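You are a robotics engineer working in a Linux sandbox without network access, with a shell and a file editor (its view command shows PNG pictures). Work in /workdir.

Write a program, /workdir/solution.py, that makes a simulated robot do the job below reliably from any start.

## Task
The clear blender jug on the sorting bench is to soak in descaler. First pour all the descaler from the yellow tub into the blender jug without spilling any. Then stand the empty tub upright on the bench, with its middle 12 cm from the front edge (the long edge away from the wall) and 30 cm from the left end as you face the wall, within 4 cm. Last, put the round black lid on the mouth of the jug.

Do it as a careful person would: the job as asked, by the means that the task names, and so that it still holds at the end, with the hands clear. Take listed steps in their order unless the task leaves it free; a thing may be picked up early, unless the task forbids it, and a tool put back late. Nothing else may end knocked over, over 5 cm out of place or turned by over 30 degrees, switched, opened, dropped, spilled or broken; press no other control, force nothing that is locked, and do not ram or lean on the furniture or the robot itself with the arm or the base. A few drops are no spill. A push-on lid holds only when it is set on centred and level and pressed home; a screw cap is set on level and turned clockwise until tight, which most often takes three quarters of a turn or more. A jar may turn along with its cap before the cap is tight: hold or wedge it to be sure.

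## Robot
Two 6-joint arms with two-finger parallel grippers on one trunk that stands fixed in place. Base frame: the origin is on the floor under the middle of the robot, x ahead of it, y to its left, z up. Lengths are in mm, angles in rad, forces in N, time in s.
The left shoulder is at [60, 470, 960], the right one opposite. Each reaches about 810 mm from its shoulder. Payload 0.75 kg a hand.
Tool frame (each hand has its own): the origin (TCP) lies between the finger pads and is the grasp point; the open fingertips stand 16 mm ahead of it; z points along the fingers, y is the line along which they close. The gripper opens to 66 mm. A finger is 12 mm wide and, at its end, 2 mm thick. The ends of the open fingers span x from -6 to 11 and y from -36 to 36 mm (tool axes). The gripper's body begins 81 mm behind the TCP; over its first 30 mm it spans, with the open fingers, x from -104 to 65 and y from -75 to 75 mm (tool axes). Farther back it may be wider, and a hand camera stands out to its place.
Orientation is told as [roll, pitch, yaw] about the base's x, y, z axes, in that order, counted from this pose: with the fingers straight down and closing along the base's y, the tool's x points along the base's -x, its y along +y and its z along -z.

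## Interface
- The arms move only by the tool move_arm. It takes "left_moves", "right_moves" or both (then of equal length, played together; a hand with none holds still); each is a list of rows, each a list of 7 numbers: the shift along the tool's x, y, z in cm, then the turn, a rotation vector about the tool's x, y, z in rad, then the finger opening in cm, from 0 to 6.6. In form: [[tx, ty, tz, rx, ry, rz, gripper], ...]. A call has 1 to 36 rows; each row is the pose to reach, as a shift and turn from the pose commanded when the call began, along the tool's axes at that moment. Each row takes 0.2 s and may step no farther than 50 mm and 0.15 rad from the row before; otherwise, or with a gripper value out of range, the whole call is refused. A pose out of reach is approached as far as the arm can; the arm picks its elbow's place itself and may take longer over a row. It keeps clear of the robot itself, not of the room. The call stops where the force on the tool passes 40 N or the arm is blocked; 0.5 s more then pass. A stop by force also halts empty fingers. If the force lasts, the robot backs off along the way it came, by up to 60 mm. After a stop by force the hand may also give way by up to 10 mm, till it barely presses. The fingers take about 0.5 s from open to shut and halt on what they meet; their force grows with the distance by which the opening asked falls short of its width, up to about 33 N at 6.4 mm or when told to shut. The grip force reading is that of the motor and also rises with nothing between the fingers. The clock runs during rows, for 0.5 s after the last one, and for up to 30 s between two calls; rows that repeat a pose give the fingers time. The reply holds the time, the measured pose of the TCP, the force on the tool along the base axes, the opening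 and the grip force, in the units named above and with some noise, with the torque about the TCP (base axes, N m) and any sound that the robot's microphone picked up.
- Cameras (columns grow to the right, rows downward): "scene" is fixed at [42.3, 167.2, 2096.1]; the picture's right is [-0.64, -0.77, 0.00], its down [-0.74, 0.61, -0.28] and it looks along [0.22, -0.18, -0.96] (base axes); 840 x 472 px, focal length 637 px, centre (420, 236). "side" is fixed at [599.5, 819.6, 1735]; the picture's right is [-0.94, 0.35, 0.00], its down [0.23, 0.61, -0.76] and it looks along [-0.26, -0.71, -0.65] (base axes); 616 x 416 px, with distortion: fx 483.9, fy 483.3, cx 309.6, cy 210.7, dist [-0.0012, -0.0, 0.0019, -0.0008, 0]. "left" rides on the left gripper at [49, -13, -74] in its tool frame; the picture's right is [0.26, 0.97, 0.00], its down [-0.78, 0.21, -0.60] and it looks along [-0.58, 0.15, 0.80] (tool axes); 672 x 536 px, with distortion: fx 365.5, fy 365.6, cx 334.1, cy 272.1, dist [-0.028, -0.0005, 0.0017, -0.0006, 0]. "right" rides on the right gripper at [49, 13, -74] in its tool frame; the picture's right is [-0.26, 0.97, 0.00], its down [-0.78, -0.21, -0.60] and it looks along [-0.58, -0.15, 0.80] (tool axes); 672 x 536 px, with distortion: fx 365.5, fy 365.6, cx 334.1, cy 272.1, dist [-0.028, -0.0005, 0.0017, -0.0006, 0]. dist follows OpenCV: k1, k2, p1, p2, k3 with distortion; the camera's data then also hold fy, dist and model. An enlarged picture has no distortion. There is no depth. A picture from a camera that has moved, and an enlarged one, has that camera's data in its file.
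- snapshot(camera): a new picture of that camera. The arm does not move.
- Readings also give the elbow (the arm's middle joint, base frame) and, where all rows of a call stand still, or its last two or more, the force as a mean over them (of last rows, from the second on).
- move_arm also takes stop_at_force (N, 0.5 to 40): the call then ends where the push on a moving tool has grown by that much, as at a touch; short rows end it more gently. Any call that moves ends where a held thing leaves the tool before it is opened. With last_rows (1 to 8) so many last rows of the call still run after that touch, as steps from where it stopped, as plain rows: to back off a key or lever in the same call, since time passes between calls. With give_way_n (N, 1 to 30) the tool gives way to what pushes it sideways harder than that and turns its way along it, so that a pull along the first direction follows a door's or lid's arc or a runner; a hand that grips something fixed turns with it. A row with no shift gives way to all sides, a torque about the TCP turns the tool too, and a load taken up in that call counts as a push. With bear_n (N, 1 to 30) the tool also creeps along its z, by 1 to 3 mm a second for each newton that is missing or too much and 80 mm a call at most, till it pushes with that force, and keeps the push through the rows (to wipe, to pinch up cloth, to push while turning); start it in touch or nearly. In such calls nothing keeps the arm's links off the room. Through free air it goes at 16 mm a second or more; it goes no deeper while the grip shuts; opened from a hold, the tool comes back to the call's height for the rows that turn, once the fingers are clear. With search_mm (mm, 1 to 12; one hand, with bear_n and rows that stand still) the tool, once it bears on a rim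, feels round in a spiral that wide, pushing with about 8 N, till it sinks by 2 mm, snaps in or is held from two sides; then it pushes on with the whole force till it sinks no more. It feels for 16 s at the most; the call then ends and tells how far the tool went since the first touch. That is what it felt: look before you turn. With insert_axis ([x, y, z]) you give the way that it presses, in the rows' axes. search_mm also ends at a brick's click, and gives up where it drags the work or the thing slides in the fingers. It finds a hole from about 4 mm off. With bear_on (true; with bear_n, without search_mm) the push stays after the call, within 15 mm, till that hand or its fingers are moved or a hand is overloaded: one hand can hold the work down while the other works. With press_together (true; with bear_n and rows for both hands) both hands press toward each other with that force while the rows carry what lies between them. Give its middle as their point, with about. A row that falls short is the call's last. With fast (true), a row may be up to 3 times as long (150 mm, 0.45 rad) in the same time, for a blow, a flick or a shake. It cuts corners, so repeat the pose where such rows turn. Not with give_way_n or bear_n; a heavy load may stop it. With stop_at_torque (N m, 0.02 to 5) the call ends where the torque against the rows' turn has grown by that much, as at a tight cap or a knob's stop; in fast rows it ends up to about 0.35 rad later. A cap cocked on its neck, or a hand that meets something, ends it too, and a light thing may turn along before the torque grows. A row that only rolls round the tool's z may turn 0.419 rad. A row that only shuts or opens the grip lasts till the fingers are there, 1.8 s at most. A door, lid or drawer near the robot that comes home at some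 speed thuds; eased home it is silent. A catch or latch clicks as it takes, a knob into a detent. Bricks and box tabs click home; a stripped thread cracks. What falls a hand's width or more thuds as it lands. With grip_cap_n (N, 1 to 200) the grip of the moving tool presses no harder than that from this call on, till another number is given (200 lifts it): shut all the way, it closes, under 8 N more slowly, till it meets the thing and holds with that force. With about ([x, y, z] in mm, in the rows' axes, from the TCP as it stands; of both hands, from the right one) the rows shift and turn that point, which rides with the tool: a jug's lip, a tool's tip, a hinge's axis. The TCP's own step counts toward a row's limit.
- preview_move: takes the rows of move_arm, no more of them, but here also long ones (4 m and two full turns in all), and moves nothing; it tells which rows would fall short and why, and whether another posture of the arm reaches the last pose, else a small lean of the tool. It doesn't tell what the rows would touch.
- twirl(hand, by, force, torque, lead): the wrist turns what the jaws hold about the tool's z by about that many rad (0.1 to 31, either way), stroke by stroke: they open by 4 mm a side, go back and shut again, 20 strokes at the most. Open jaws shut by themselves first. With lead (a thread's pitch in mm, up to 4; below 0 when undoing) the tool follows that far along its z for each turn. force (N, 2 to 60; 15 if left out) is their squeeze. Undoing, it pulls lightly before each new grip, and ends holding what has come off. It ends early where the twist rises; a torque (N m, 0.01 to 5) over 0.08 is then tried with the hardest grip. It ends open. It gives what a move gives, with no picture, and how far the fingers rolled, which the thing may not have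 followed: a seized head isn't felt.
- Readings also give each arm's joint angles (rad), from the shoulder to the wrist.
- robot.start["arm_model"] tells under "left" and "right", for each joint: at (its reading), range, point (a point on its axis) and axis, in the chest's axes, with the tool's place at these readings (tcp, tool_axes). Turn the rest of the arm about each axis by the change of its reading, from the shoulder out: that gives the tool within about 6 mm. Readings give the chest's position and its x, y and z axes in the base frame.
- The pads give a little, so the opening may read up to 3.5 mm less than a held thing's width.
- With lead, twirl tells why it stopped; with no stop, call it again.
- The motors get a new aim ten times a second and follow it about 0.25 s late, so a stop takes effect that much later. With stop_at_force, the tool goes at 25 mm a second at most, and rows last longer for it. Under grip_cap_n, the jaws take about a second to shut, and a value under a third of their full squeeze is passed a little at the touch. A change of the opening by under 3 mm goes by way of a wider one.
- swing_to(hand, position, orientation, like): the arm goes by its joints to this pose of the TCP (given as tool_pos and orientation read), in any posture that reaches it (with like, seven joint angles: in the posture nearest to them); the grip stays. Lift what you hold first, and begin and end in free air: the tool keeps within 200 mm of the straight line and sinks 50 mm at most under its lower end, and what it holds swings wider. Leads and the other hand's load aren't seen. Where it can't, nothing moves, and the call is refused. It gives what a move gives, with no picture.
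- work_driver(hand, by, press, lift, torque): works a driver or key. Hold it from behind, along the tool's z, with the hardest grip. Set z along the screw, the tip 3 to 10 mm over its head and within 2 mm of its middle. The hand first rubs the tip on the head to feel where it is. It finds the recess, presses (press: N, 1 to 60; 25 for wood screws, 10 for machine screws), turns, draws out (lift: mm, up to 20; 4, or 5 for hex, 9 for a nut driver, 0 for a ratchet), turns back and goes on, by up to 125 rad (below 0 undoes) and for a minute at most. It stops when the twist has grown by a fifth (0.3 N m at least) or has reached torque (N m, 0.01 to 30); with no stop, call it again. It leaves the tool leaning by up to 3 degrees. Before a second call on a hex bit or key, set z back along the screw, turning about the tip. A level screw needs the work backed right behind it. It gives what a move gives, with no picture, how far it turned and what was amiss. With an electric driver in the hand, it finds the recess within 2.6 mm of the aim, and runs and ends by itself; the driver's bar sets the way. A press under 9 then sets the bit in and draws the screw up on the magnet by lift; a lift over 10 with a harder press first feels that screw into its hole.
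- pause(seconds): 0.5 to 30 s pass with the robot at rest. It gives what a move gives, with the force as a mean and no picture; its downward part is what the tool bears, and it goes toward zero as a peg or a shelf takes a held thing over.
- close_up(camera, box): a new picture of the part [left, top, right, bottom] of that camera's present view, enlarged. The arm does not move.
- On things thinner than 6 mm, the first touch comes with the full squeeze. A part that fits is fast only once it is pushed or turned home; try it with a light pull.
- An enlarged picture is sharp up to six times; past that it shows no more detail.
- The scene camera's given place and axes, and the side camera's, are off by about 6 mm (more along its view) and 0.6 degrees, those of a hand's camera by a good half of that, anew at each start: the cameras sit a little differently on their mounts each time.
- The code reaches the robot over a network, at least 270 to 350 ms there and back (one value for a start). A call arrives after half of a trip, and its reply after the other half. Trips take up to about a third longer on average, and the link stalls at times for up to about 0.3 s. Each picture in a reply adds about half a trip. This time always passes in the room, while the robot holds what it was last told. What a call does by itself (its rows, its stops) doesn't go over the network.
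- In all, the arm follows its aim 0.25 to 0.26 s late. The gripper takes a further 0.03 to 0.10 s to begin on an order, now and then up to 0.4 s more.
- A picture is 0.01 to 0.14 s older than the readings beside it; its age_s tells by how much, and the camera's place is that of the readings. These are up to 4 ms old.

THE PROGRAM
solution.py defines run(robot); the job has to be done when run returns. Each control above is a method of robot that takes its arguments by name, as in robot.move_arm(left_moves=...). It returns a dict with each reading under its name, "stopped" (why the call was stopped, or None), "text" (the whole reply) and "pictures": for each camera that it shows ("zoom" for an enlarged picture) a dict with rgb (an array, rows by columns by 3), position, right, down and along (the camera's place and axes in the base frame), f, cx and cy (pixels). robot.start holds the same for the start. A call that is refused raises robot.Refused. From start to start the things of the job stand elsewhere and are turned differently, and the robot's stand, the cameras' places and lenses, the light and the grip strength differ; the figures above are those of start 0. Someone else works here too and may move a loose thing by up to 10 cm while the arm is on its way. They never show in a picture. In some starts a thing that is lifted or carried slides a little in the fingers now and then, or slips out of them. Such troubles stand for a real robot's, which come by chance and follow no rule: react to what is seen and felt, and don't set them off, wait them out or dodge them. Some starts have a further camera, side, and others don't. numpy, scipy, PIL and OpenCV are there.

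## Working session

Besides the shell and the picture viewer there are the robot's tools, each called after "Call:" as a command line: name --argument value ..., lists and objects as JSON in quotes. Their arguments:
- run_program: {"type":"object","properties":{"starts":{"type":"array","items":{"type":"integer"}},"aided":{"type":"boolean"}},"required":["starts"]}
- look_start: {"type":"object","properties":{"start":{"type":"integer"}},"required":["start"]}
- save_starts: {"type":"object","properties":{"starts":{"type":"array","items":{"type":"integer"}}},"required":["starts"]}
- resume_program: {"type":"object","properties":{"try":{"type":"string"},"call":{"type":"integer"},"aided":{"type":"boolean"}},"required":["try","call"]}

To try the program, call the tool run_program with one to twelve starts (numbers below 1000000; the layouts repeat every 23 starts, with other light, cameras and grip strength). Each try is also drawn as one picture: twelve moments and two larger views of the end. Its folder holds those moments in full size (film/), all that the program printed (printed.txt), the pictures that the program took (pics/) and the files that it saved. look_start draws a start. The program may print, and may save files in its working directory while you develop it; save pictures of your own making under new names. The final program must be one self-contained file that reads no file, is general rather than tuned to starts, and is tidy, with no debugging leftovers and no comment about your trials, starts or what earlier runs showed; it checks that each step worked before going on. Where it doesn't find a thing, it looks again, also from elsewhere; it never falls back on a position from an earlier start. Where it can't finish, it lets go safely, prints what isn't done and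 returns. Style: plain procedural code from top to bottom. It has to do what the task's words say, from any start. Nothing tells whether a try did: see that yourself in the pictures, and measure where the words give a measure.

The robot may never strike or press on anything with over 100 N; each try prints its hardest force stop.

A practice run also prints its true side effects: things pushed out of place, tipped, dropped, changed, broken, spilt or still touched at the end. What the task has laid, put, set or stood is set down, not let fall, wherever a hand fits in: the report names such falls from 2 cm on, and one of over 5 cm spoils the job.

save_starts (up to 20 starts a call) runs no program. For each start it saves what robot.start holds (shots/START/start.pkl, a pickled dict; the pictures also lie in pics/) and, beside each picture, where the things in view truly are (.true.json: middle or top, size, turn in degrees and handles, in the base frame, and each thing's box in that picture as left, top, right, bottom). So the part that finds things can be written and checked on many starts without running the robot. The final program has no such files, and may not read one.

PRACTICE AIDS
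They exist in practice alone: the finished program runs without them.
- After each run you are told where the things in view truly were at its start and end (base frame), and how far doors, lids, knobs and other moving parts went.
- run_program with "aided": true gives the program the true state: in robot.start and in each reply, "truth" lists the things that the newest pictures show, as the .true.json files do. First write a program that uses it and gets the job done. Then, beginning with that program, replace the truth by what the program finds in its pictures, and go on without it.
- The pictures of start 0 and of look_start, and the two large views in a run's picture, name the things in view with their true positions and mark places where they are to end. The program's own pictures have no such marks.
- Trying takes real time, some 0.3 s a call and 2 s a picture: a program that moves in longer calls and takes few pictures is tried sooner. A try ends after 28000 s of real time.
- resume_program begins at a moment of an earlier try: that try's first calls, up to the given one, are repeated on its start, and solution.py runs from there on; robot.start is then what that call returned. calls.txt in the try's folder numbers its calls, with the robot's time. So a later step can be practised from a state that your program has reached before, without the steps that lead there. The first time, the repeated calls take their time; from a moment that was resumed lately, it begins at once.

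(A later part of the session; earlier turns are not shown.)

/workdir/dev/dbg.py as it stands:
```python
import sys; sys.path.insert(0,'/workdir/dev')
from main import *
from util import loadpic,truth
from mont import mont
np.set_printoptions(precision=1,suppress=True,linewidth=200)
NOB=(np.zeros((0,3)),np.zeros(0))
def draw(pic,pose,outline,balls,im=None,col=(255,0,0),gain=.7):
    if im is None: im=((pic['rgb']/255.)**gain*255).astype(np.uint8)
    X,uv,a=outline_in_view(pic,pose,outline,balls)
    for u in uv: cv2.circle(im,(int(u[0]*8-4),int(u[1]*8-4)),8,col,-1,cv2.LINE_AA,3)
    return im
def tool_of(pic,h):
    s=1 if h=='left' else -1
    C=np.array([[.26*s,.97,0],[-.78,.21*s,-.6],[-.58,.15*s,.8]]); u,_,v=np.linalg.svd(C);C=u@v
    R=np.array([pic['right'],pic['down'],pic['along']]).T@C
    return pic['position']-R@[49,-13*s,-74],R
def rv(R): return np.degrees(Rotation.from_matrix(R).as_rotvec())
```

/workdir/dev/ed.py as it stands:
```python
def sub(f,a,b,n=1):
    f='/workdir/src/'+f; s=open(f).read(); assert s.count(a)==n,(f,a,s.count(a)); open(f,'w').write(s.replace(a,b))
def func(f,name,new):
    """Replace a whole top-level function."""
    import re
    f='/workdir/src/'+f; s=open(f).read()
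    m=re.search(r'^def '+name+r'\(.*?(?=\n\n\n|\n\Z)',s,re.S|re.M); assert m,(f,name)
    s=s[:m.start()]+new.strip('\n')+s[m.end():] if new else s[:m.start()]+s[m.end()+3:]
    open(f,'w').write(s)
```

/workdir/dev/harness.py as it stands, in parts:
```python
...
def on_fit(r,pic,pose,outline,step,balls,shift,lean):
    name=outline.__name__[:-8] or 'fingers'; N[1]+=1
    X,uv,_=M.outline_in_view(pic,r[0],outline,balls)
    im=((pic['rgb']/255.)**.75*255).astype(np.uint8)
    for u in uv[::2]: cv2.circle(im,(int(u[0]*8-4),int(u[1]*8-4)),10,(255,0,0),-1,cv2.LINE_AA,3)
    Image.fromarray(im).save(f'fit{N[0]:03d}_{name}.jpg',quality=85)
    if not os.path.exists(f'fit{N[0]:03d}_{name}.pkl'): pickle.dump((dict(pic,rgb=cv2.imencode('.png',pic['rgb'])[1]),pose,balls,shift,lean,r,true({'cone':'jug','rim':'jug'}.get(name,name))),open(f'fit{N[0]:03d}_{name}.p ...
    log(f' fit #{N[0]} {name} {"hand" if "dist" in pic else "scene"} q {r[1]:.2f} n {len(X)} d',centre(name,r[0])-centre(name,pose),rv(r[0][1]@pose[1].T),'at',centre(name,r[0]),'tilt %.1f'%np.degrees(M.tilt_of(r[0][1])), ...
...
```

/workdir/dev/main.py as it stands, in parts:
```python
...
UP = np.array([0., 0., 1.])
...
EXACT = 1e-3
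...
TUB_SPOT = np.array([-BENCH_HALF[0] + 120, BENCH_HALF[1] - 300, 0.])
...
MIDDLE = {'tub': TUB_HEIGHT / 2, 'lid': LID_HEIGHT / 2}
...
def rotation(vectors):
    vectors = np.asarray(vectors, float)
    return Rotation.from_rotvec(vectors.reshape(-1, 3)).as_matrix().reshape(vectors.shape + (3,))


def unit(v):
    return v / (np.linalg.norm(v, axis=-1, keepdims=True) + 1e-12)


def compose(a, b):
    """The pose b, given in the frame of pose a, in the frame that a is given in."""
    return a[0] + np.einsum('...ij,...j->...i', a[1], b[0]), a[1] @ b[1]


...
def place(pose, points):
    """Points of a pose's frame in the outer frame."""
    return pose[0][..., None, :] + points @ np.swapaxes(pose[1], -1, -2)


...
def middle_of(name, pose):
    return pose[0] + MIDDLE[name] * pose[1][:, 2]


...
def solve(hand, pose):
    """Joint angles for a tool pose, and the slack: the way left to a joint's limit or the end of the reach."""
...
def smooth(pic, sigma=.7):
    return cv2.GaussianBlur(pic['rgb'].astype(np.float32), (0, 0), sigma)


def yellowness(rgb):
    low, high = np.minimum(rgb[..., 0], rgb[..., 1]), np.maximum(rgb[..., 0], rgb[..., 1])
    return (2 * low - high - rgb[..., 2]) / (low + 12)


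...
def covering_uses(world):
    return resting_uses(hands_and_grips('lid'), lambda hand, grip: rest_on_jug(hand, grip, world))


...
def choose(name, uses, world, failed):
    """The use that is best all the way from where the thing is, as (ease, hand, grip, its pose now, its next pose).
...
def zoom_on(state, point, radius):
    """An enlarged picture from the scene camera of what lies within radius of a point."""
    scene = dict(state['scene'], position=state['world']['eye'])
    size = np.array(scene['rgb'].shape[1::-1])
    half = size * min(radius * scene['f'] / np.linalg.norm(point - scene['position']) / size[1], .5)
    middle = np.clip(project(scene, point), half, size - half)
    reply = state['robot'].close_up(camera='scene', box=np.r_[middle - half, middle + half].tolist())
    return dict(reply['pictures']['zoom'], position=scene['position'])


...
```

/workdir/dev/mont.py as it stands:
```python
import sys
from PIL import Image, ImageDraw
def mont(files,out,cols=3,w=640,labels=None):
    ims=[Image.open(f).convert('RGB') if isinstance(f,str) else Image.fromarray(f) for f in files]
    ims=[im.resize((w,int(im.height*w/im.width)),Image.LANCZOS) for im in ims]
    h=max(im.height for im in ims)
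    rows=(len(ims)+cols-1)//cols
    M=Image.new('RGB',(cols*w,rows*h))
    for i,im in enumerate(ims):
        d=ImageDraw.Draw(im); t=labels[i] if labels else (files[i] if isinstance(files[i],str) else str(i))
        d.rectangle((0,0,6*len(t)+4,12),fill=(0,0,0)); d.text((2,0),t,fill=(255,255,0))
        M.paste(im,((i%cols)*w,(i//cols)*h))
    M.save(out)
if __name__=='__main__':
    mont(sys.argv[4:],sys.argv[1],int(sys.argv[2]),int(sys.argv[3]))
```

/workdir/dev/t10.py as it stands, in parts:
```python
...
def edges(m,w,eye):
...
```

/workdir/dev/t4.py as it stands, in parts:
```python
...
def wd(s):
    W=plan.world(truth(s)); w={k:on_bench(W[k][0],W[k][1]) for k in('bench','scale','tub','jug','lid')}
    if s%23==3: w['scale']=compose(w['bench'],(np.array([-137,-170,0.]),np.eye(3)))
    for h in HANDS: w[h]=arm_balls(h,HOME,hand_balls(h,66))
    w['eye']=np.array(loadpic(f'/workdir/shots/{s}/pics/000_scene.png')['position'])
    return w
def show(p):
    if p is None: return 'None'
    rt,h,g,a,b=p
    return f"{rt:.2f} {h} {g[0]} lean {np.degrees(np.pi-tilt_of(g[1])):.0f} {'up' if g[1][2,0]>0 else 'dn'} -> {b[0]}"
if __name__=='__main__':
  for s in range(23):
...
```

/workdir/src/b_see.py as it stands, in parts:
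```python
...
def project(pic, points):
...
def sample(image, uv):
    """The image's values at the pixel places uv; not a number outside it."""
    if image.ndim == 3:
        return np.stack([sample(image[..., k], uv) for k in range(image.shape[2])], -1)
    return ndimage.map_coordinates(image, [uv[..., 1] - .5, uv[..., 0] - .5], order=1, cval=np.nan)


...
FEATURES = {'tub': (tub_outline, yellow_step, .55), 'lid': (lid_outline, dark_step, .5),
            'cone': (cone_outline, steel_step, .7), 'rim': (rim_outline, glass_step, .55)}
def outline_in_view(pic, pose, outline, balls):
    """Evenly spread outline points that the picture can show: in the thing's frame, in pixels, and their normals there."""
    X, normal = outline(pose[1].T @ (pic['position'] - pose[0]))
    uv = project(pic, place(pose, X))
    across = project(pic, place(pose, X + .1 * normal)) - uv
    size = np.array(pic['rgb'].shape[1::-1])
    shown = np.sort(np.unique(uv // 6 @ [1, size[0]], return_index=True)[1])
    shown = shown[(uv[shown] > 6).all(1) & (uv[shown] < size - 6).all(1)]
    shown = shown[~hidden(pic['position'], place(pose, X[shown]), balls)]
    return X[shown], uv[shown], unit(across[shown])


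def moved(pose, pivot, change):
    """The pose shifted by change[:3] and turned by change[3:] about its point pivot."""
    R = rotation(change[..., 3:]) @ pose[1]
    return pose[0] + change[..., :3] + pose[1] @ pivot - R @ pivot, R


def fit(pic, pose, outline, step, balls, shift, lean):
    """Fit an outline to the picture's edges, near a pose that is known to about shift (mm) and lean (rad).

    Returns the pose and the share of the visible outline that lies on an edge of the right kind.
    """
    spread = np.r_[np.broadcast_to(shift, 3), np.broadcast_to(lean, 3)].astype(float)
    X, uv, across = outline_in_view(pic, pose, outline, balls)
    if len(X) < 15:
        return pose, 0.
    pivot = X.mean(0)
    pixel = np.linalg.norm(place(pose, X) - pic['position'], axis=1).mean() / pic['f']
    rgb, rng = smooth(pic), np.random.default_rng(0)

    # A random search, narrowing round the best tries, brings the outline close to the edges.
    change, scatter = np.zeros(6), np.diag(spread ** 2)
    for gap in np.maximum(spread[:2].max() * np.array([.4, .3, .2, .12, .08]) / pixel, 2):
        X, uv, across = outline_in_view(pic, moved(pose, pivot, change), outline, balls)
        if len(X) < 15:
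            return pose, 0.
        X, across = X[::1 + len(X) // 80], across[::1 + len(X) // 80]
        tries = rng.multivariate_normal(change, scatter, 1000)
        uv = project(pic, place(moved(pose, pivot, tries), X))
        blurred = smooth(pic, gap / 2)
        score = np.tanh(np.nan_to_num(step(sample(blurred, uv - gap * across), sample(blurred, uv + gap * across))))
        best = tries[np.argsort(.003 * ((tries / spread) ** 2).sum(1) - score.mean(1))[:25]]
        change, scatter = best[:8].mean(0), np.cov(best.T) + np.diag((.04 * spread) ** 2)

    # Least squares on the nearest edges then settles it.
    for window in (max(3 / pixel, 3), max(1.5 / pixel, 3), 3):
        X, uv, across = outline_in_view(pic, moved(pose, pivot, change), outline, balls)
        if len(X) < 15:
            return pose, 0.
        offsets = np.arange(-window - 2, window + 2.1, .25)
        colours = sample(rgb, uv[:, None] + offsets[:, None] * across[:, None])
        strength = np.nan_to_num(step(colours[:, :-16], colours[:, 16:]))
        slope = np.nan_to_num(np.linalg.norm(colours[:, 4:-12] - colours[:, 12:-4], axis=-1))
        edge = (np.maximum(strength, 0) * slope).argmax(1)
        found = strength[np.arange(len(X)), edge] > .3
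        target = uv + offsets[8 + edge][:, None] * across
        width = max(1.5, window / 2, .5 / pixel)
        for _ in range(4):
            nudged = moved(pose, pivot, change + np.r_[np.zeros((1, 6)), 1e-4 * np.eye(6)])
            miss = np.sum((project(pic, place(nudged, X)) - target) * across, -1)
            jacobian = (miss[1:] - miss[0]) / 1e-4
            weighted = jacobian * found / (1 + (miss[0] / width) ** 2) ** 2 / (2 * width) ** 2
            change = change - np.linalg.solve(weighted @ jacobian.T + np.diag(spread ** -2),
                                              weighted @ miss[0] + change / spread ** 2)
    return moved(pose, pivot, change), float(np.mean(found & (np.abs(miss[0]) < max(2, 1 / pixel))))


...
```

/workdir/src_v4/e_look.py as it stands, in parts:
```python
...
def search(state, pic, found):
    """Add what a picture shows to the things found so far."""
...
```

```bash
cd /workdir; grep -v '^   #' runs/022_start9/log.txt | cut -c1-175 | awk '/== aim_tub/{c++} c==1' | head -24; echo ...; grep -v '^   #' runs/022_start9/log.txt | cut -c1-175 | awk '/== cover_jug/{c++} c>=1' | grep -v 'survey\|cone\| rim\|go_home\|travel' | head -60
```

```text
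== aim_tub #22
pour rating 0.51
== carry #22
 fit #26 tub hand q 0.90 n 83 d [ 0.5 -0.   0.3] [ 0.   0.3 -0. ] at [33.  65.4  7.3] tilt 130.2 TRUE [ 474.  -39. 1178.] yaw 98.0 tilt 19
check_hold True: held tub [ 472.5  -46.  1167.8] tilt 15.0 TRUE [ 474.  -39. 1178.] yaw 98.0 tilt 19 bias [-3.6 -2.3  5.8] shift [-17.2 -13.7   0. ]
 fit #27 tub scene q 0.91 n 57 d [-1.5  3.   0.1] [-0.  -0.2 -1. ] at [ 470.9  -43.  1167.9] tilt 15.1 TRUE [ 474.  -39. 1178.] yaw 98.0 tilt 19
align_scene True: held tub [ 472.5  -46.  1167.8] tilt 15.0 TRUE [ 474.  -39. 1178.] yaw 98.0 tilt 19 bias [-3.6 -2.3  5.8] shift [-15.7 -16.7   0. ]
== jug_has_stayed #27
 fit #28 cone scene q 0.95 n 39 d [ 0.  -1.1 -0. ] [ 0. -0. -0.] at [356.5  33.9 963. ] tilt 0.0 TRUE [359.7  46.  963. ] yaw 21.0 tilt 0
 fit #28 rim scene q 0.92 n 74 d [-0.1  1.  -0. ] [-0. -0. -0.] at [356.4  34.9 963. ] tilt 0.0 TRUE [359.7  46.  963. ] yaw 21.0 tilt 0
== tip #29
 fit #31 tub hand q 0.53 n 84 d [ 0.5 -0.  -0.2] [ 0.   0.5 -0. ] at [33.4 65.4  7.1] tilt 129.7 TRUE [ 412.   -4. 1187.] yaw 96.0 tilt 39
 fit #31 tub hand q 0.52 n 86 d [ 1.3 -0.3  0.3] [ 0.2  1.3 -0.2] at [34.2 65.1  7.7] tilt 128.9 TRUE [ 412.   -4. 1187.] yaw 96.0 tilt 39
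check_hold False: held tub [ 417.1  -14.1 1172.3] tilt 34.8 TRUE [ 412.   -4. 1187.] yaw 96.0 tilt 39 bias [-3.6 -2.3  5.8] shift [-15.7 -16.7   0. ]
 fit #32 tub scene q 0.42 n 85 d [-2.8  6.  -1.9] [ 0.6 -2.4  0.1] at [ 414.3   -8.1 1170.4] tilt 37.1 TRUE [ 412.   -4. 1187.] yaw 96.0 tilt 39
 fit #32 tub scene q 0.64 n 81 d [-4.7  6.2 -3.4] [-2.2 -6.1 -4.9] at [ 412.4   -7.9 1168.9] tilt 41.3 TRUE [ 412.   -4. 1187.] yaw 96.0 tilt 39
 fit #32 tub scene q 0.55 n 82 d [-5.9  4.6  0. ] [-0.2 -0.1 -1.3] at [ 413.5   -9.1 1172.6] tilt 38.7 TRUE [ 412.   -4. 1187.] yaw 96.0 tilt 39
 fit #32 tub scene q 0.54 n 81 d [-7.7  4.4 -0.1] [-2.6 -1.9 -5. ] at [ 411.7   -9.3 1172.5] tilt 40.9 TRUE [ 412.   -4. 1187.] yaw 96.0 tilt 39
align_scene False: held tub [ 419.4  -13.7 1172.6] tilt 38.5 TRUE [ 412.   -4. 1187.] yaw 96.0 tilt 39 bias [-3.6 -2.3  5.8] shift [-15.7 -16.7   0. ]
PRINT Trouble: no camera shows how the tub hangs over the jug.
== clear_away #32
== put_down #32
== carry #32
 fit #36 tub hand q 0.80 n 79 d [1.1 0.1 0.1] [ 0.1  0.6 -0. ] at [33.5 65.6  9.7] tilt 133.6 TRUE [ 398. -118.  939.] yaw 70.0 tilt 3
...
== cover_jug #131
 fit #135 lid scene q 0.70 n 175 d [ 6.7  1.  -0. ] [ 0. -0.  0.] at [ 625.7 -187.3  879.5] tilt 0.0 TRUE [ 627. -177.  879.] yaw -177.0 tilt 0
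choose lid 31 (0.85, 'right', array([-5.6, -0. , 46.5]), 'lean 55', 'dn', array([ 355.3,   35.4, 1083. ]))
== pick_up #135
 fit #138 lid scene q 0.65 n 142 d [-0.1 -0.2  0. ] [ 0. -0. -0.] at [ 625.6 -187.5  879.5] tilt 0.0 TRUE [ 627. -177.  879.] yaw -177.0 tilt 0
 fit #139 lid hand q 0.62 n 146 d [ -5.8  -1.8 -13.1] [-2.2 -0.7 -0. ] at [ 620.  -189.1  866.4] tilt 2.3 TRUE [ 627. -177.  879.] yaw -177.0 tilt 0
sight lid [ 618.3 -183.7  862.8] TRUE [ 627. -177.  879.] yaw -177.0 tilt 0 bias [-1.4  1.4  1.2]
 fit #143 lid hand q 0.35 n 152 d [  9.2 -12.6   5.6] [-0.5  1.5 -0. ] at [ 627.5 -196.3  868.5] tilt 1.6 TRUE [ 627. -177.  879.] yaw -177.0 tilt 0
sight lid None TRUE [ 627. -177.  879.] yaw -177.0 tilt 0 bias [-1.4  1.4  1.2]
PRINT Trouble: the right camera has lost sight of the lid.
== clear_away #143
== cover_jug #145
 fit #149 lid scene q 0.69 n 175 d [ 6.7  1.  -0. ] [ 0. -0.  0.] at [ 618.4 -183.5  879.5] tilt 0.0 TRUE [ 627. -177.  879.] yaw -177.0 tilt 0
choose lid 32 (0.68, 'right', array([-5.6, -0. , 46.5]), 'lean 55', 'dn', array([ 348. ,   39.2, 1083. ]))
== pick_up #149
 fit #152 lid scene q 0.67 n 143 d [-0.2 -0.2  0. ] [ 0. -0. -0.] at [ 618.2 -183.7  879.5] tilt 0.0 TRUE [ 627. -177.  879.] yaw -177.0 tilt 0
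 fit #153 lid hand q 0.62 n 142 d [  1.4  -5.6 -13.2] [-2.2 -0.7  0. ] at [ 619.8 -189.1  866.3] tilt 2.3 TRUE [ 627. -177.  879.] yaw -177.0 tilt 0
sight lid [ 618.1 -183.4  862.4] TRUE [ 627. -177.  879.] yaw -177.0 tilt 0 bias [-1.4  1.4  1.2]
 fit #157 lid hand q 0.38 n 153 d [  9.2 -13.3   5.9] [-0.7  1.2 -0. ] at [ 627.3 -196.8  868.3] tilt 1.4 TRUE [ 627. -177.  879.] yaw -177.0 tilt 0
sight lid None TRUE [ 627. -177.  879.] yaw -177.0 tilt 0 bias [-1.4  1.4  1.2]
PRINT Trouble: the right camera has lost sight of the lid.
== clear_away #157
== cover_jug #159
 fit #163 lid scene q 0.70 n 175 d [ 6.7  1.  -0. ] [ 0. -0.  0.] at [ 618.3 -183.2  879.5] tilt 0.0 TRUE [ 627. -177.  879.] yaw -177.0 tilt 0
choose lid 32 (0.54, 'right', array([-5.6, -0. , 46.5]), 'lean 55', 'dn', array([ 347.8,   39.5, 1083. ]))
choose lid 4 (0.22, 'right', array([-4.8, -0. , 47.2]), 'lean 50', 'dn', array([625.6,  -6.2, 890. ]))
== pick_up #163
 fit #166 lid scene q 0.67 n 142 d [-0.1 -0.2  0. ] [ 0. -0. -0.] at [ 618.1 -183.4  879.5] tilt 0.0 TRUE [ 627. -177.  879.] yaw -177.0 tilt 0
 fit #167 lid hand q 0.60 n 139 d [  0.7  -4.7 -13.1] [-1.8 -0.5 -0. ] at [ 619.  -188.   866.4] tilt 1.8 TRUE [ 627. -177.  879.] yaw -177.0 tilt 0
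sight lid [ 617.9 -183.6  863.6] TRUE [ 627. -177.  879.] yaw -177.0 tilt 0 bias [-1.2  1.   1. ]
 fit #171 lid hand q 0.37 n 148 d [  9.4 -13.2   5.6] [-1.   1.2 -0. ] at [ 627.3 -196.8  869.1] tilt 1.6 TRUE [ 627. -177.  879.] yaw -177.0 tilt 0
sight lid None TRUE [ 627. -177.  879.] yaw -177.0 tilt 0 bias [-1.2  1.   1. ]
PRINT Trouble: the right camera has lost sight of the lid.
== clear_away #171
== cover_jug #173
 fit #177 lid scene q 0.69 n 175 d [ 6.7  1.  -0. ] [ 0. -0.  0.] at [ 618.  -183.4  879.5] tilt 0.0 TRUE [ 627. -177.  879.] yaw -177.0 tilt 0
choose lid 32 (0.51, 'right', array([-10.3,  -0. ,  41.3]), 'lean 45', 'up', array([ 347.6,   39.3, 1083. ]))
choose lid 4 (0.17, 'right', array([-4.8, -0. , 47.2]), 'lean 50', 'dn', array([625.4,  -6.4, 890. ]))
== pick_up #177
 fit #181 lid scene q 0.77 n 121 d [-0.2 -0.3 -0. ] [ 0. -0. -0.] at [ 617.8 -183.7  879.5] tilt 0.0 TRUE [ 627. -177.  879.] yaw -177.0 tilt 0
 fit #182 lid hand q 0.60 n 205 d [  5.1  -9.5 -14.6] [-1.6  3.3  0. ] at [ 623.1 -192.8  864.9] tilt 3.6 TRUE [ 627. -177.  879.] yaw -177.0 tilt 0
sight lid [ 629.  -190.   868.1] TRUE [ 627. -177.  879.] yaw -177.0 tilt 0 bias [2.1 2.  2.1]
 fit #186 lid hand q 0.78 n 237 d [0.4 0.8 1.5] [-0.4  1.6  0. ] at [ 629.5 -189.2  869.6] tilt 1.6 TRUE [ 627. -177.  879.] yaw -177.0 tilt 0
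sight lid [ 631.2 -188.7  870.5] TRUE [ 627. -177.  879.] yaw -177.0 tilt 0 bias [2.9 3.2 3. ]
 fit #188 lid hand q 0.82 n 267 d [-1.1  0.   0.2] [ 0.2 -0.1  0. ] at [ 630.1 -188.7  870.8] tilt 0.2 TRUE [ 627. -177.  879.] yaw -177.0 tilt 0
sight lid [ 630.1 -188.9  870.8] TRUE [ 627. -177.  879.] yaw -177.0 tilt 0 bias [2.8 3.3 2.8]
 fit #190 lid hand q 0.98 n 309 d [-0.5 -0.4 -0.8] [-0.2 -0.5 -0. ] at [ 629.6 -189.3  870. ] tilt 0.6 TRUE [ 627. -177.  879.] yaw -177.0 tilt 0
sight lid [ 629.4 -189.2  869.8] TRUE [ 627. -177.  879.] yaw -177.0 tilt 0 bias [2.7 2.7 2.7]
 fit #194 lid hand q 0.98 n 277 d [ 1.  -0.8  0.5] [-0.2 -0.1 -0.1] at [-9.5  0.1 19.5] tilt 133.7 TRUE [ 628. -176.  879.] yaw -177.0 tilt 0
check_hold True: held lid [ 630.6 -189.   870.2] tilt 0.2 TRUE [ 628. -176.  879.] yaw -177.0 tilt 0 bias [2.7 2.7 2.7] shift [-13.4 -18.7   0. ]
 fit #197 lid hand q 0.98 n 285 d [0.2 0.  0.1] [0.1 0.8 0.1] at [-9.3  0.1 19.6] tilt 134.5 TRUE [ 629. -178.  909.] yaw -177.0 tilt 1
check_hold True: held lid [ 631.5 -189.8  899.2] tilt 0.7 TRUE [ 629. -178.  909.] yaw -177.0 tilt 1 bias [2.7 2.7 2.7] shift [-13.4 -18.7   0. ]
 fit #198 lid scene q 0.98 n 98 d [ 3.4 -0.7 -0.2] [ 1.6 -3.3 -0.6] at [ 635.  -190.5  899. ] tilt 4.1 TRUE [ 629. -178.  909.] yaw -177.0 tilt 1
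align_scene True: held lid [ 631.5 -189.8  899.2] tilt 0.7 TRUE [ 629. -178.  909.] yaw -177.0 tilt 1 bias [2.7 2.7 2.7] shift [-16.9 -18.    0. ]
== aim_lid #198
== carry #198
 fit #204 lid hand q 0.93 n 286 d [-1.  -0.3 -0.2] [0.  0.  0.1] at [-10.3  -0.3  19.5] tilt 134.5 TRUE [ 308.  -40. 1109.] yaw -61.0 tilt 5
check_hold True: held lid [ 308.7  -44.  1106.6] tilt 0.4 TRUE [ 308.  -40. 1109.] yaw -61.0 tilt 5 bias [2.7 2.7 2.7] shift [-16.9 -18.    0. ]
== jug_has_stayed #204
 fit #207 lid hand q 0.99 n 283 d [ 0.   0.  -0.1] [ 0. -0.  0.] at [-10.3  -0.2  19.4] tilt 134.5 TRUE [ 355.   36. 1109.] yaw -62.0 tilt 5
```

```bash
cd /workdir; r=runs/022_start9; python3 dev/mont.py out/m1.png 3 600 $r/fit031_tub.jpg $r/fit032_tub.jpg $r/fit135_lid.jpg $r/fit139_lid.jpg $r/fit143_lid.jpg $r/fit186_lid.jpg
```

```text
(no output)
```

View /workdir/out/m1.png

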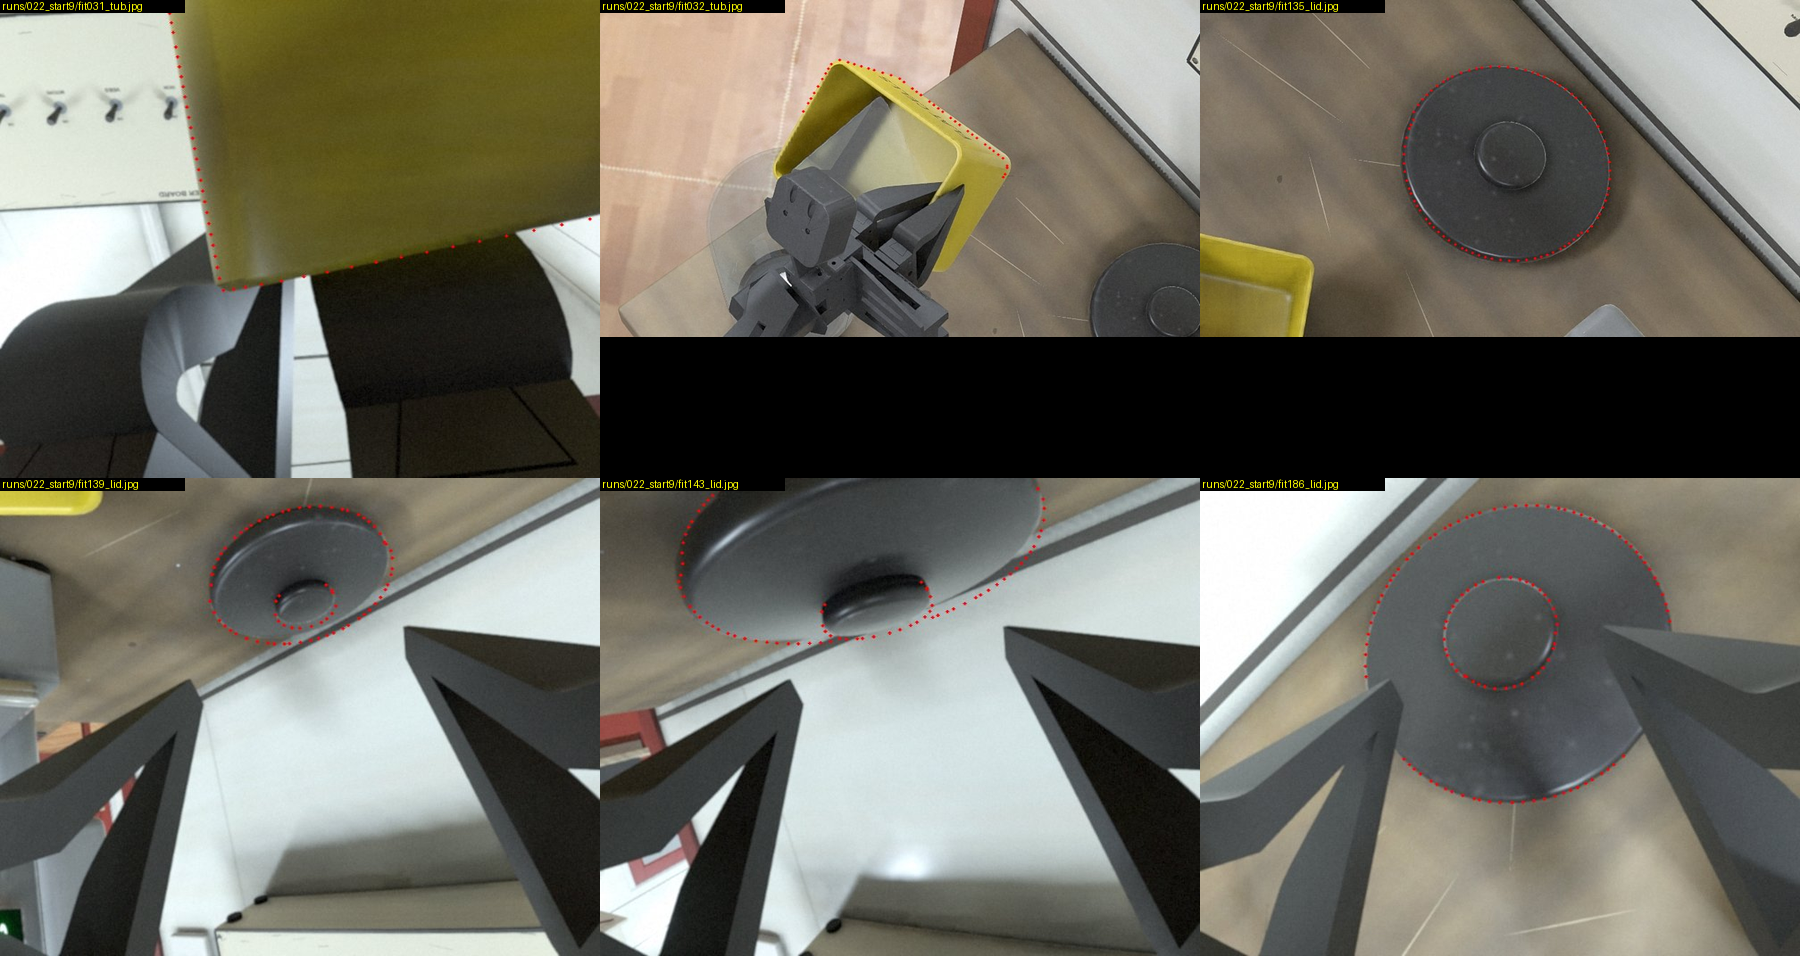

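```bash
cd /workdir; cat > dev/t23.py <<'E'
import sys,pickle,glob,cv2; sys.path.insert(0,'dev')
from main import *
from PIL import Image
ims=[]
for f in sys.argv[1:]:
    pic,pose,balls,shift,lean,r,t=pickle.load(open(f,'rb')); pic['rgb']=cv2.imdecode(pic['rgb'],1)
    y=yellowness(smooth(pic)); im=cv2.applyColorMap(np.clip((y+.3)/1.2*255,0,255).astype(np.uint8),cv2.COLORMAP_TURBO)[...,::-1]
    im=cv2.resize(im,(600,int(600*im.shape[0]/im.shape[1]))); ims.append(np.pad(im,((0,480-im.shape[0]),(0,0),(0,0))))
bar=cv2.applyColorMap(np.tile(np.linspace(0,255,600*len(ims)).astype(np.uint8),(20,1)),cv2.COLORMAP_TURBO)[...,::-1].copy()
for v in (0,.1,.2,.3,.4,.6): cv2.putText(bar,str(v),(int((v+.3)/1.2*600*len(ims)),15),0,.5,(0,0,0))
Image.fromarray(np.r_[np.concatenate(ims,1),bar]).save('out/m1.png')
E
python3 dev/t23.py runs/022_start9/fit031_tub.pkl runs/022_start9/fit032_tub.pkl runs/022_start16/fit080_tub.pkl
cat > dev/t24.py <<'E'
from t4 import *
for s in map(int,sys.argv[1:]):
    w=wd(s); w['tub']=compose(w['bench'],(TUB_SPOT,np.eye(3))); u=covering_uses(w)
    print(s,*[show(choose('lid',[x for x in u if (x[2][1][2,0]>0)==up],w,[])).split('->')[0].split('[')[0]+show(choose('lid',[x for x in u if (x[2][1][2,0]>0)==up],w,[])).split('->')[0][-12:] for up in (0,1)],flush=True)
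E
cd dev; (python3 t24.py 0 1 2 3 4 5 6 7 8 9 10 11 > /tmp/p1.txt 2>&1 &) ; python3 t24.py 12 13 14 15 16 17 18 19 20 21 22 > /tmp/p2.txt 2>&1; sleep 15; cat /tmp/p1.txt /tmp/p2.txt
```

```text
0 0.81 left  lean 60 dn  0.49 left  lean 45 up 
1 0.69 right  lean 60 dn  0.42 right  lean 50 up 
2 0.87 right  lean 55 dn  0.59 right  lean 45 up 
3 0.85 left  lean 55 dn  0.48 left  lean 45 up 
4 0.65 right  lean 60 dn  NoneNone
5 0.77 right  lean 50 dn  0.21 right  lean 40 up 
6 0.60 right  lean 60 dn  0.22 right  lean 45 up 
7 0.92 right  lean 45 dn  0.18 right  lean 30 up 
8 0.89 right  lean 50 dn  0.67 right  lean 45 up 
9 0.92 right  lean 60 dn  0.46 right  lean 40 up 
10 0.98 right  lean 55 dn  0.68 right  lean 45 up 
11 0.93 right  lean 45 dn  0.48 right  lean 35 up 
12 1.00 right  lean 55 dn  0.63 right  lean 45 up 
13 0.95 right  lean 55 dn  0.55 right  lean 45 up 
14 1.00 left  lean 50 dn  0.88 left  lean 45 up 
15 0.76 right  lean 60 dn  0.34 right  lean 50 up 
16 0.55 right  lean 60 dn  NoneNone
17 0.90 right  lean 60 dn  0.37 right  lean 50 up 
18 0.31 right  lean 65 dn  NoneNone
19 0.83 right  lean 50 dn  0.64 right  lean 45 up 
20 0.96 right  lean 60 dn  0.63 right  lean 45 up 
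21 0.67 right  lean 60 dn  0.23 right  lean 45 up 
22 0.89 left  lean 60 dn  0.48 left  lean 45 up 
```

View /workdir/out/m1.png

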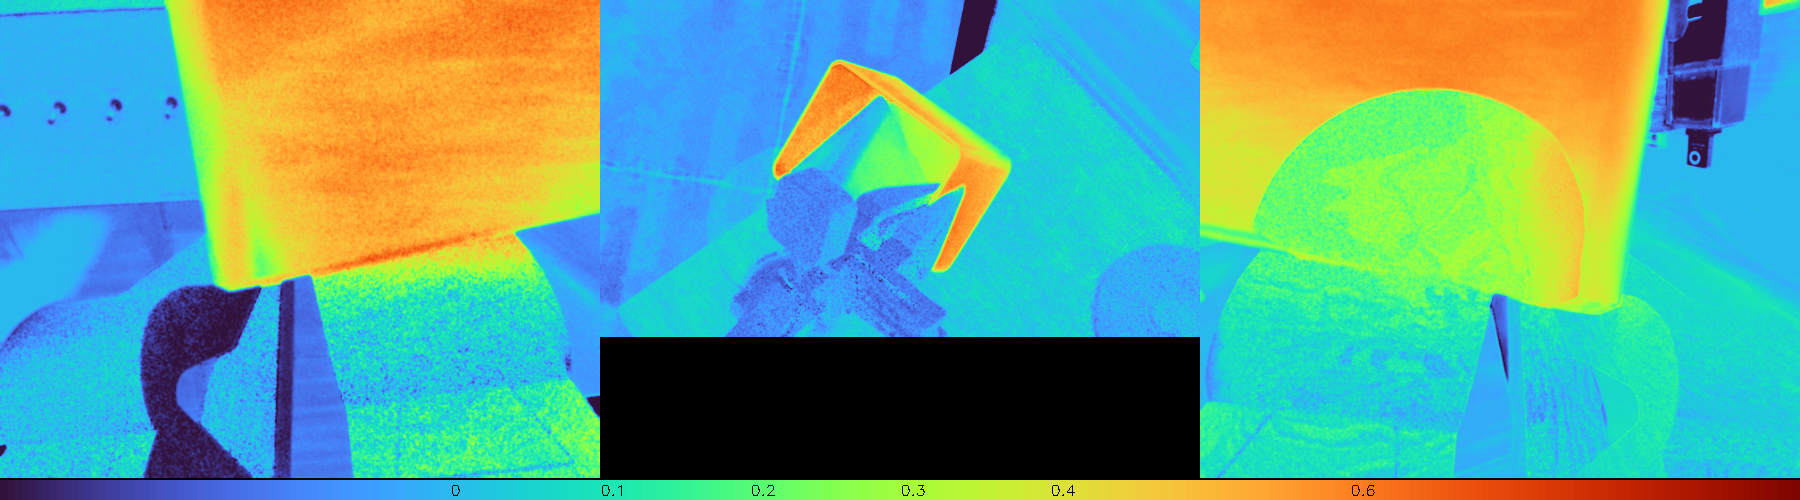

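```bash
cd /workdir; cat > dev/centring.py <<'E'
import sys,glob,re,numpy as np
def vec(s): return np.array([float(x) for x in s.split()])
for f in sorted(sum([glob.glob(f'runs/{a}*/log.txt') for a in sys.argv[1:]],[])):
    jug=last=None; jb=None
    for l in open(f):
        m=re.search(r'(cone|rim) scene q (\S+).*at \[(.*?)\].*TRUE \[(.*?)\]',l)
        if m:
            jug=vec(m[4])
        m=re.search(r'align_scene True: held lid \[(.*?)\] tilt (\S+) TRUE \[(.*?)\] yaw \S+ tilt (\S+)',l)
        if m: last=m
        if l.startswith('== seat_lid') and last: print(f[5:-8],'off',np.round((vec(last[3])-jug)[:2],1),'z err %.1f'%(vec(last[1])-vec(last[3]))[2],'true gap %.0f'%(vec(last[3])[2]-1072),'tilt',last[2],last[4])
E
python3 dev/centring.py 018 021 022
```

```text
018_start2 off [-1.   2.3] z err 2.1 true gap 17 tilt 0.2 0
018_start3 off [-4.   0.6] z err 0.1 true gap 24 tilt 0.5 9
018_start4 off [ 0.7 -2.1] z err -2.4 true gap 24 tilt 0.2 2
018_start5 off [-1.  -0.5] z err -5.5 true gap 26 tilt 0.1 1
018_start8 off [-2.2  0.3] z err -5.1 true gap 26 tilt 0.3 1
021_start7 off [ 0.7 -0.6] z err -1.0 true gap 22 tilt 0.2 1
022_start10 off [ 1.3 -2. ] z err 0.1 true gap 20 tilt 0.2 1
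022_start16 off [1.4 1.1] z err 0.6 true gap 20 tilt 0.4 3
022_start18 off [1.6 0.6] z err 0.6 true gap 20 tilt 0.5 3
022_start19 off [-2.5 -3.7] z err -8.4 true gap 28 tilt 0.5 4
022_start22 off [2.1 3.1] z err -4.2 true gap 24 tilt 0.2 1
022_start9 off [1.3 1. ] z err -2.7 true gap 23 tilt 0.3 5
```

```bash
cd /workdir/dev; cat > /tmp/e.py <<'E'
from ed import *
func('b_see.py','moved','''
def moved(pose, pivot, change):
    """The pose shifted by change[:3] and turned by change[3:6] about its point pivot."""
    R = rotation(change[..., 3:6]) @ pose[1]
    return pose[0] + change[..., :3] + pose[1] @ pivot - R @ pivot, R
''')
func('b_see.py','fit','''
def fit(pic, pose, outline, step, balls, shift, lean):
    """Fit an outline to the picture's edges, near a pose that is known to about shift (mm) and lean (rad).

    Returns the pose and the share of the visible outline that lies on an edge of the right kind.
    """
    def pixels(X, change):
        grown = X + change[..., None, 6:] * (X - pivot * UP)
        return project(pic, place(moved(pose, pivot, change), grown))

    spread = np.r_[np.broadcast_to(shift, 3), np.broadcast_to(lean, 3), pic.get('size_doubt', EXACT / 10)]
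    X, across = outline_in_view(pic, pose, outline, balls)
    if len(X) < 15:
        return pose, 0.
    pivot = X.mean(0)
    pixel = np.linalg.norm(place(pose, X) - pic['position'], axis=1).mean() / pic['f']
    rgb, rng = smooth(pic), np.random.default_rng(0)

    # A random search, narrowing round the best tries, brings the outline close to the edges.
    change, scatter = np.zeros(7), np.diag(spread ** 2)
    for gap in np.maximum(spread[:2].max() * np.array([.4, .3, .2, .12, .08]) / pixel, 2):
        X, across = outline_in_view(pic, moved(pose, pivot, change), outline, balls)
        if len(X) < 15:
            return pose, 0.
        X, across = X[::1 + len(X) // 80], across[::1 + len(X) // 80]
        tries = rng.multivariate_normal(change, scatter, 1000)
        uv, blurred = pixels(X, tries), smooth(pic, gap / 2)
        score = np.tanh(np.nan_to_num(step(sample(blurred, uv - gap * across), sample(blurred, uv + gap * across))))
        best = tries[np.argsort(.003 * ((tries / spread) ** 2).sum(1) - score.mean(1))[:25]]
        change, scatter = best[:8].mean(0), np.cov(best.T) + np.diag((.04 * spread) ** 2)

    # Least squares on the nearest edges then settles it.
    for window in (max(3 / pixel, 3), max(1.5 / pixel, 3), 3):
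        X, across = outline_in_view(pic, moved(pose, pivot, change), outline, balls)
        if len(X) < 15:
            return pose, 0.
        uv, offsets = pixels(X, change), np.arange(-window - 2, window + 2.1, .25)
        colours = sample(rgb, uv[:, None] + offsets[:, None] * across[:, None])
        strength = np.nan_to_num(step(colours[:, :-16], colours[:, 16:]))
        slope = np.nan_to_num(np.linalg.norm(colours[:, 4:-12] - colours[:, 12:-4], axis=-1))
        edge = (np.maximum(strength, 0) * slope).argmax(1)
        found = strength[np.arange(len(X)), edge] > .3
        target = uv + offsets[8 + edge][:, None] * across
        width = max(1.5, window / 2, .5 / pixel)
        for _ in range(4):
            miss = np.sum((pixels(X, change + np.r_[np.zeros((1, 7)), 1e-4 * np.eye(7)]) - target) * across, -1)
            jacobian = (miss[1:] - miss[0]) / 1e-4
            weighted = jacobian * found / (1 + (miss[0] / width) ** 2) ** 2 / (2 * width) ** 2
            change = change - np.linalg.solve(weighted @ jacobian.T + np.diag(spread ** -2),
                                              weighted @ miss[0] + change / spread ** 2)
    return moved(pose, pivot, change), float(np.mean(found & (np.abs(miss[0]) < max(2, 1 / pixel))))
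''')
sub('b_see.py','''"""Evenly spread outline points that the picture can show: in the thing's frame, in pixels, and their normals there."""''','''"""Evenly spread outline points that the picture can show, in the thing's frame, and their normals in the picture."""''')
sub('b_see.py','return X[shown], uv[shown], unit(across[shown])','return X[shown], unit(across[shown])')
sub('e_look.py',"return dict(reply['pictures']['zoom'], position=scene['position'])","return dict(reply['pictures']['zoom'], position=scene['position'], size_doubt=.015)")
E
PYTHONPATH=. python3 /tmp/e.py; cd ..; python3 dev/build.py
python3 - <<'E'
s=open('/workdir/dev/harness.py').read()
s=s.replace("X,uv,_=M.outline_in_view(pic,r[0],outline,balls)","X,_=M.outline_in_view(pic,r[0],outline,balls); uv=M.project(pic,M.place(r[0],X))")
open('/workdir/dev/harness.py','w').write(s)
E
cat > dev/t25.py <<'E'
import sys,pickle,glob,cv2,re; sys.path.insert(0,'dev')
import main as M
from main import *
last=[None]; mv=M.moved
def spy(p,pv,c): last[0]=c; return mv(p,pv,c)
M.moved=spy
for run in sorted(glob.glob(sys.argv[1])):
  for name in sys.argv[2].split(','):
    out=''
    for f in sorted(glob.glob(f'{run}/fit*_{name}.pkl')):
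        pic,pose,balls,shift,lean,r,t=pickle.load(open(f,'rb'))
        if 'dist' in pic or r[1]<.4 or not t: continue
        pic['rgb']=cv2.imdecode(pic['rgb'],1); pic['size_doubt']=.015
        p,q=fit(pic,pose,*FEATURES[name][:2],balls,shift,lean); tz=float(re.search(r'\[(.*?)\]',t)[1].split()[2])
        z=middle_of(name,p)[2] if name in MIDDLE else 963; zz=z if name in MIDDLE else 860+{'rim':205,'cone':32}[name]
        out+=' |%s %.2f>%.2f %+.0f (%+.0f)'%(f[-11-(name=='cone'):-8-(name=='cone')],r[1],q,last[0][6]*(pic['position'][2]-zz)-(tz-z),tz-z)
    print(run[5:],name,out,flush=True)
E
(python3 dev/t25.py 'runs/022_start1*' lid,rim > /tmp/p1.txt &); python3 dev/t25.py 'runs/022_start[29]*' lid,rim,tub; sleep 3; cat /tmp/p1.txt
```

```text
022_start22 lid  |004 0.81>0.78 +12 (-0) |051 0.83>0.81 +13 (-0) |126 0.81>0.81 +13 (-0) |129 0.80>0.84 +18 (-1) |146 0.81>0.80 +9 (+4) |156 0.74>0.82 +5 (+6) |159 0.78>0.85 +5 (+4) |161 0.73>0.85 +5 (+4) |183 0.75>0.84 +15 (-1)
022_start22 rim  |003 0.86>0.90 +10 (+0) |050 0.81>0.90 +10 (+0) |078 0.94>0.91 +7 (+0) |083 0.96>0.96 +7 (+0) |125 0.81>0.90 +9 (+0) |151 0.84>0.82 +8 (+0)
022_start22 tub  |002 0.85>1.00 +10 (-0) |007 0.92>0.99 +10 (+0) |022 1.00>1.00 +4 (-0) |026 1.00>1.00 +7 (-0) |049 0.84>1.00 +9 (+0) |055 0.91>0.99 +9 (+0) |072 1.00>1.00 +3 (+2) |077 1.00>1.00 +5 (+1) |082 0.89>1.00 +7 (+3) |090 0.91>1.00 +5 (+0) |100 1.00>1.00 +5 (+2) |122 0.82>1.00 +10 (+0) |185 0.82>1.00 +10 (+0)
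022_start9 lid  |004 0.71>0.90 +12 (-0) |063 0.70>0.91 +12 (-0) |135 0.70>0.89 +11 (-0) |138 0.65>0.95 +13 (-0) |149 0.69>0.91 +11 (-0) |152 0.67>0.94 +12 (-0) |163 0.70>0.91 +11 (-0) |166 0.67>0.97 +12 (-0) |177 0.69>0.93 +11 (-0) |181 0.77>0.97 +13 (-0) |198 0.98>0.99 -0 (+11) |213 0.89>0.89 -0 (+3) |215 0.93>0.85 +2 (+2) |218 0.90>0.85 +2 (+2) |236 0.85>0.85 +1 (-1)
022_start9 rim  |003 0.93>0.94 +1 (+0) |028 0.92>0.92 -0 (+0) |062 0.92>0.92 -1 (+0) |087 0.91>0.93 +1 (+0) |092 0.98>0.98 +1 (+0) |134 0.91>0.92 -1 (+0) |148 0.93>0.93 -2 (+0) |162 0.93>0.95 -2 (+0) |176 0.90>0.91 -3 (+0) |205 0.91>0.91 -2 (+0)
022_start9 tub  |002 0.94>0.94 -0 (-0) |007 0.85>0.85 +0 (-0) |022 0.89>0.89 -5 (+6) |027 0.91>0.91 -11 (+10) |032 0.42>0.52 -5 (+16) |037 1.00>1.00 -10 (+7) |061 0.99>0.99 -2 (+0) |067 1.00>1.00 -1 (+0) |082 1.00>1.00 -6 (+7) |086 1.00>1.00 -10 (+11) |099 0.99>0.99 -3 (+8) |109 0.98>0.97 -2 (+3) |131 0.92>0.92 -3 (-0) |238 0.92>0.93 -3 (+0)
022_start10 lid  |004 0.62>0.80 +9 (-0) |078 0.60>0.92 +16 (-0) |081 0.63>0.94 +12 (-0) |098 0.59>0.58 +3 (+4) |110 0.71>0.87 +10 (+2) |116 0.71>0.86 +10 (-1) |120 0.72>0.85 +10 (-0) |140 0.78>0.84 +5 (-1)
022_start10 rim  |003 0.81>0.94 -3 (+0) |030 0.88>0.94 -9 (+0) |035 0.90>0.94 -2 (+0) |077 0.87>0.88 -2 (+0) |103 0.77>0.98 -3 (+0)
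022_start16 lid  |004 0.65>0.71 -1 (-0) |051 0.68>0.71 -0 (-0) |126 0.65>0.69 -0 (-0) |129 0.63>0.63 -1 (-1) |146 0.83>0.84 -4 (+4) |158 0.77>0.82 -17 (-1) |160 0.68>0.90 -18 (-1) |163 0.73>0.85 -18 (-0) |182 0.71>0.77 -10 (-0)
022_start16 rim  |003 0.65>0.90 -15 (+0) |050 0.66>0.92 -15 (+0) |077 0.66>0.97 -15 (+0) |082 0.77>1.00 -14 (+0) |125 0.69>0.91 -15 (+0) |151 0.78>0.97 -15 (+0)
022_start18 lid  |004 0.84>0.87 +3 (-0) |051 0.85>0.87 +3 (-0) |132 0.86>0.86 +3 (-0) |135 0.94>0.95 -2 (-1) |153 0.94>0.94 +3 (-1) |164 0.77>0.81 -1 (+0) |169 0.82>0.82 -4 (-0) |173 0.86>0.86 -2 (-0) |191 0.93>0.93 -2 (-0)
022_start18 rim  |003 0.98>1.00 -4 (+0) |050 0.96>1.00 -5 (+0) |078 0.96>0.96 -4 (+0) |083 0.93>0.89 -0 (+0) |088 1.00>1.00 -4 (+0) |131 0.94>0.94 -5 (+0) |158 1.00>1.00 -3 (+0)
022_start19 lid  |004 0.82>0.85 +8 (-0) |089 0.81>0.83 +8 (-0) |092 0.91>0.88 +6 (-1) |111 1.00>1.00 -2 (-0) |122 0.81>0.84 +6 (+10) |131 0.89>0.85 -6 (+8) |134 0.80>0.88 -2 (+8) |156 0.84>0.86 +4 (-1)
022_start19 rim  |003 0.96>0.95 +2 (+0) |032 0.95>0.95 +1 (+0) |088 0.93>0.92 +1 (+0)
```

```bash
cd /workdir; cat > dev/refit.py <<'E'
"""refit.py out cols files...: match again and draw"""
import sys,pickle,glob,cv2,re; sys.path.insert(0,'/workdir/dev')
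import main as M
from main import *
from PIL import Image
np.set_printoptions(precision=1,suppress=True,linewidth=200)
def load(f):
    pic,pose,balls,shift,lean,r,t=pickle.load(open(f,'rb')); pic['rgb']=cv2.imdecode(pic['rgb'],1)
    if 'dist' not in pic: pic['size_doubt']=.015
    return pic,pose,balls,shift,lean,r,t
def draw(pic,p,name,balls,text=''):
    X,_=outline_in_view(pic,p,FEATURES[name][0],balls); uv=project(pic,place(p,X)); im=((pic['rgb']/255.)**.75*255).astype(np.uint8)
    for u in uv[::2]: cv2.circle(im,(int(u[0]*8-4),int(u[1]*8-4)),10,(255,0,0),-1,cv2.LINE_AA,3)
    cv2.putText(im,text,(5,20),0,.6,(0,255,0),2); return im
def sheet(ims,cols,w,out='/workdir/out/m1.png'):
    ims=[cv2.resize(i,(w,int(w*i.shape[0]/i.shape[1])),interpolation=cv2.INTER_AREA) for i in ims]; h=max(i.shape[0] for i in ims)
    ims=[np.pad(i,((0,h-i.shape[0]),(0,0),(0,0))) for i in ims]; ims+=[ims[0]*0]*(-len(ims)%cols)
    Image.fromarray(np.concatenate([np.concatenate(ims[k:k+cols],1) for k in range(0,len(ims),cols)])).save(out)
if __name__=='__main__':
    ims=[]
    for f in sys.argv[3:]:
        name=f.split('_')[-1][:-4]; pic,pose,balls,shift,lean,r,t=load(f)
        for k in ((1,1),(3,4))[:1+(name=='tub')]:
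            p,q=fit(pic,pose,*FEATURES[name][:2],balls,np.multiply(shift,k[0]),np.multiply(lean,k[1]))
            print(f[5:],k,'%.2f>%.2f'%(r[1],q),p[0]-pose[0],np.degrees(Rotation.from_matrix(p[1]@pose[1].T).as_rotvec()),t); ims.append(draw(pic,p,name,balls,f[5:]+' %.2f'%q))
    sheet(ims,int(sys.argv[1]),int(sys.argv[2]))
E
ls runs/022_start9/fit09*; python3 dev/refit.py 2 840 runs/022_start9/fit032_tub.pkl runs/022_start9/fit091_tub.pkl
```

```text
runs/022_start9/fit090_tub.jpg
runs/022_start9/fit090_tub.pkl
runs/022_start9/fit091_tub.jpg
runs/022_start9/fit091_tub.pkl
runs/022_start9/fit092_cone.jpg
runs/022_start9/fit092_cone.pkl
runs/022_start9/fit092_rim.jpg
runs/022_start9/fit092_rim.pkl
runs/022_start9/fit098_tub.jpg
runs/022_start9/fit098_tub.pkl
runs/022_start9/fit099_tub.jpg
runs/022_start9/fit099_tub.pkl
022_start9/fit032_tub.pkl (1, 1) 0.42>0.52 [-1.3  4.9 -0.8] [ 0.2 -2.5  0.1] TRUE [ 412.   -4. 1187.] yaw 96.0 tilt 39
022_start9/fit032_tub.pkl (3, 4) 0.42>0.59 [-1.7  3.  -0.5] [-2.1 -5.7 -4.2] TRUE [ 412.   -4. 1187.] yaw 96.0 tilt 39
022_start9/fit091_tub.pkl (1, 1) 0.36>0.44 [-0.2  3.5 -0.7] [ 1.5 -1.7 -1.5] TRUE [ 414.  -10. 1184.] yaw 92.0 tilt 39
022_start9/fit091_tub.pkl (3, 4) 0.36>0.55 [ 0.2  2.7 -0.8] [ 1.2 -5.1 -3.9] TRUE [ 414.  -10. 1184.] yaw 92.0 tilt 39
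```

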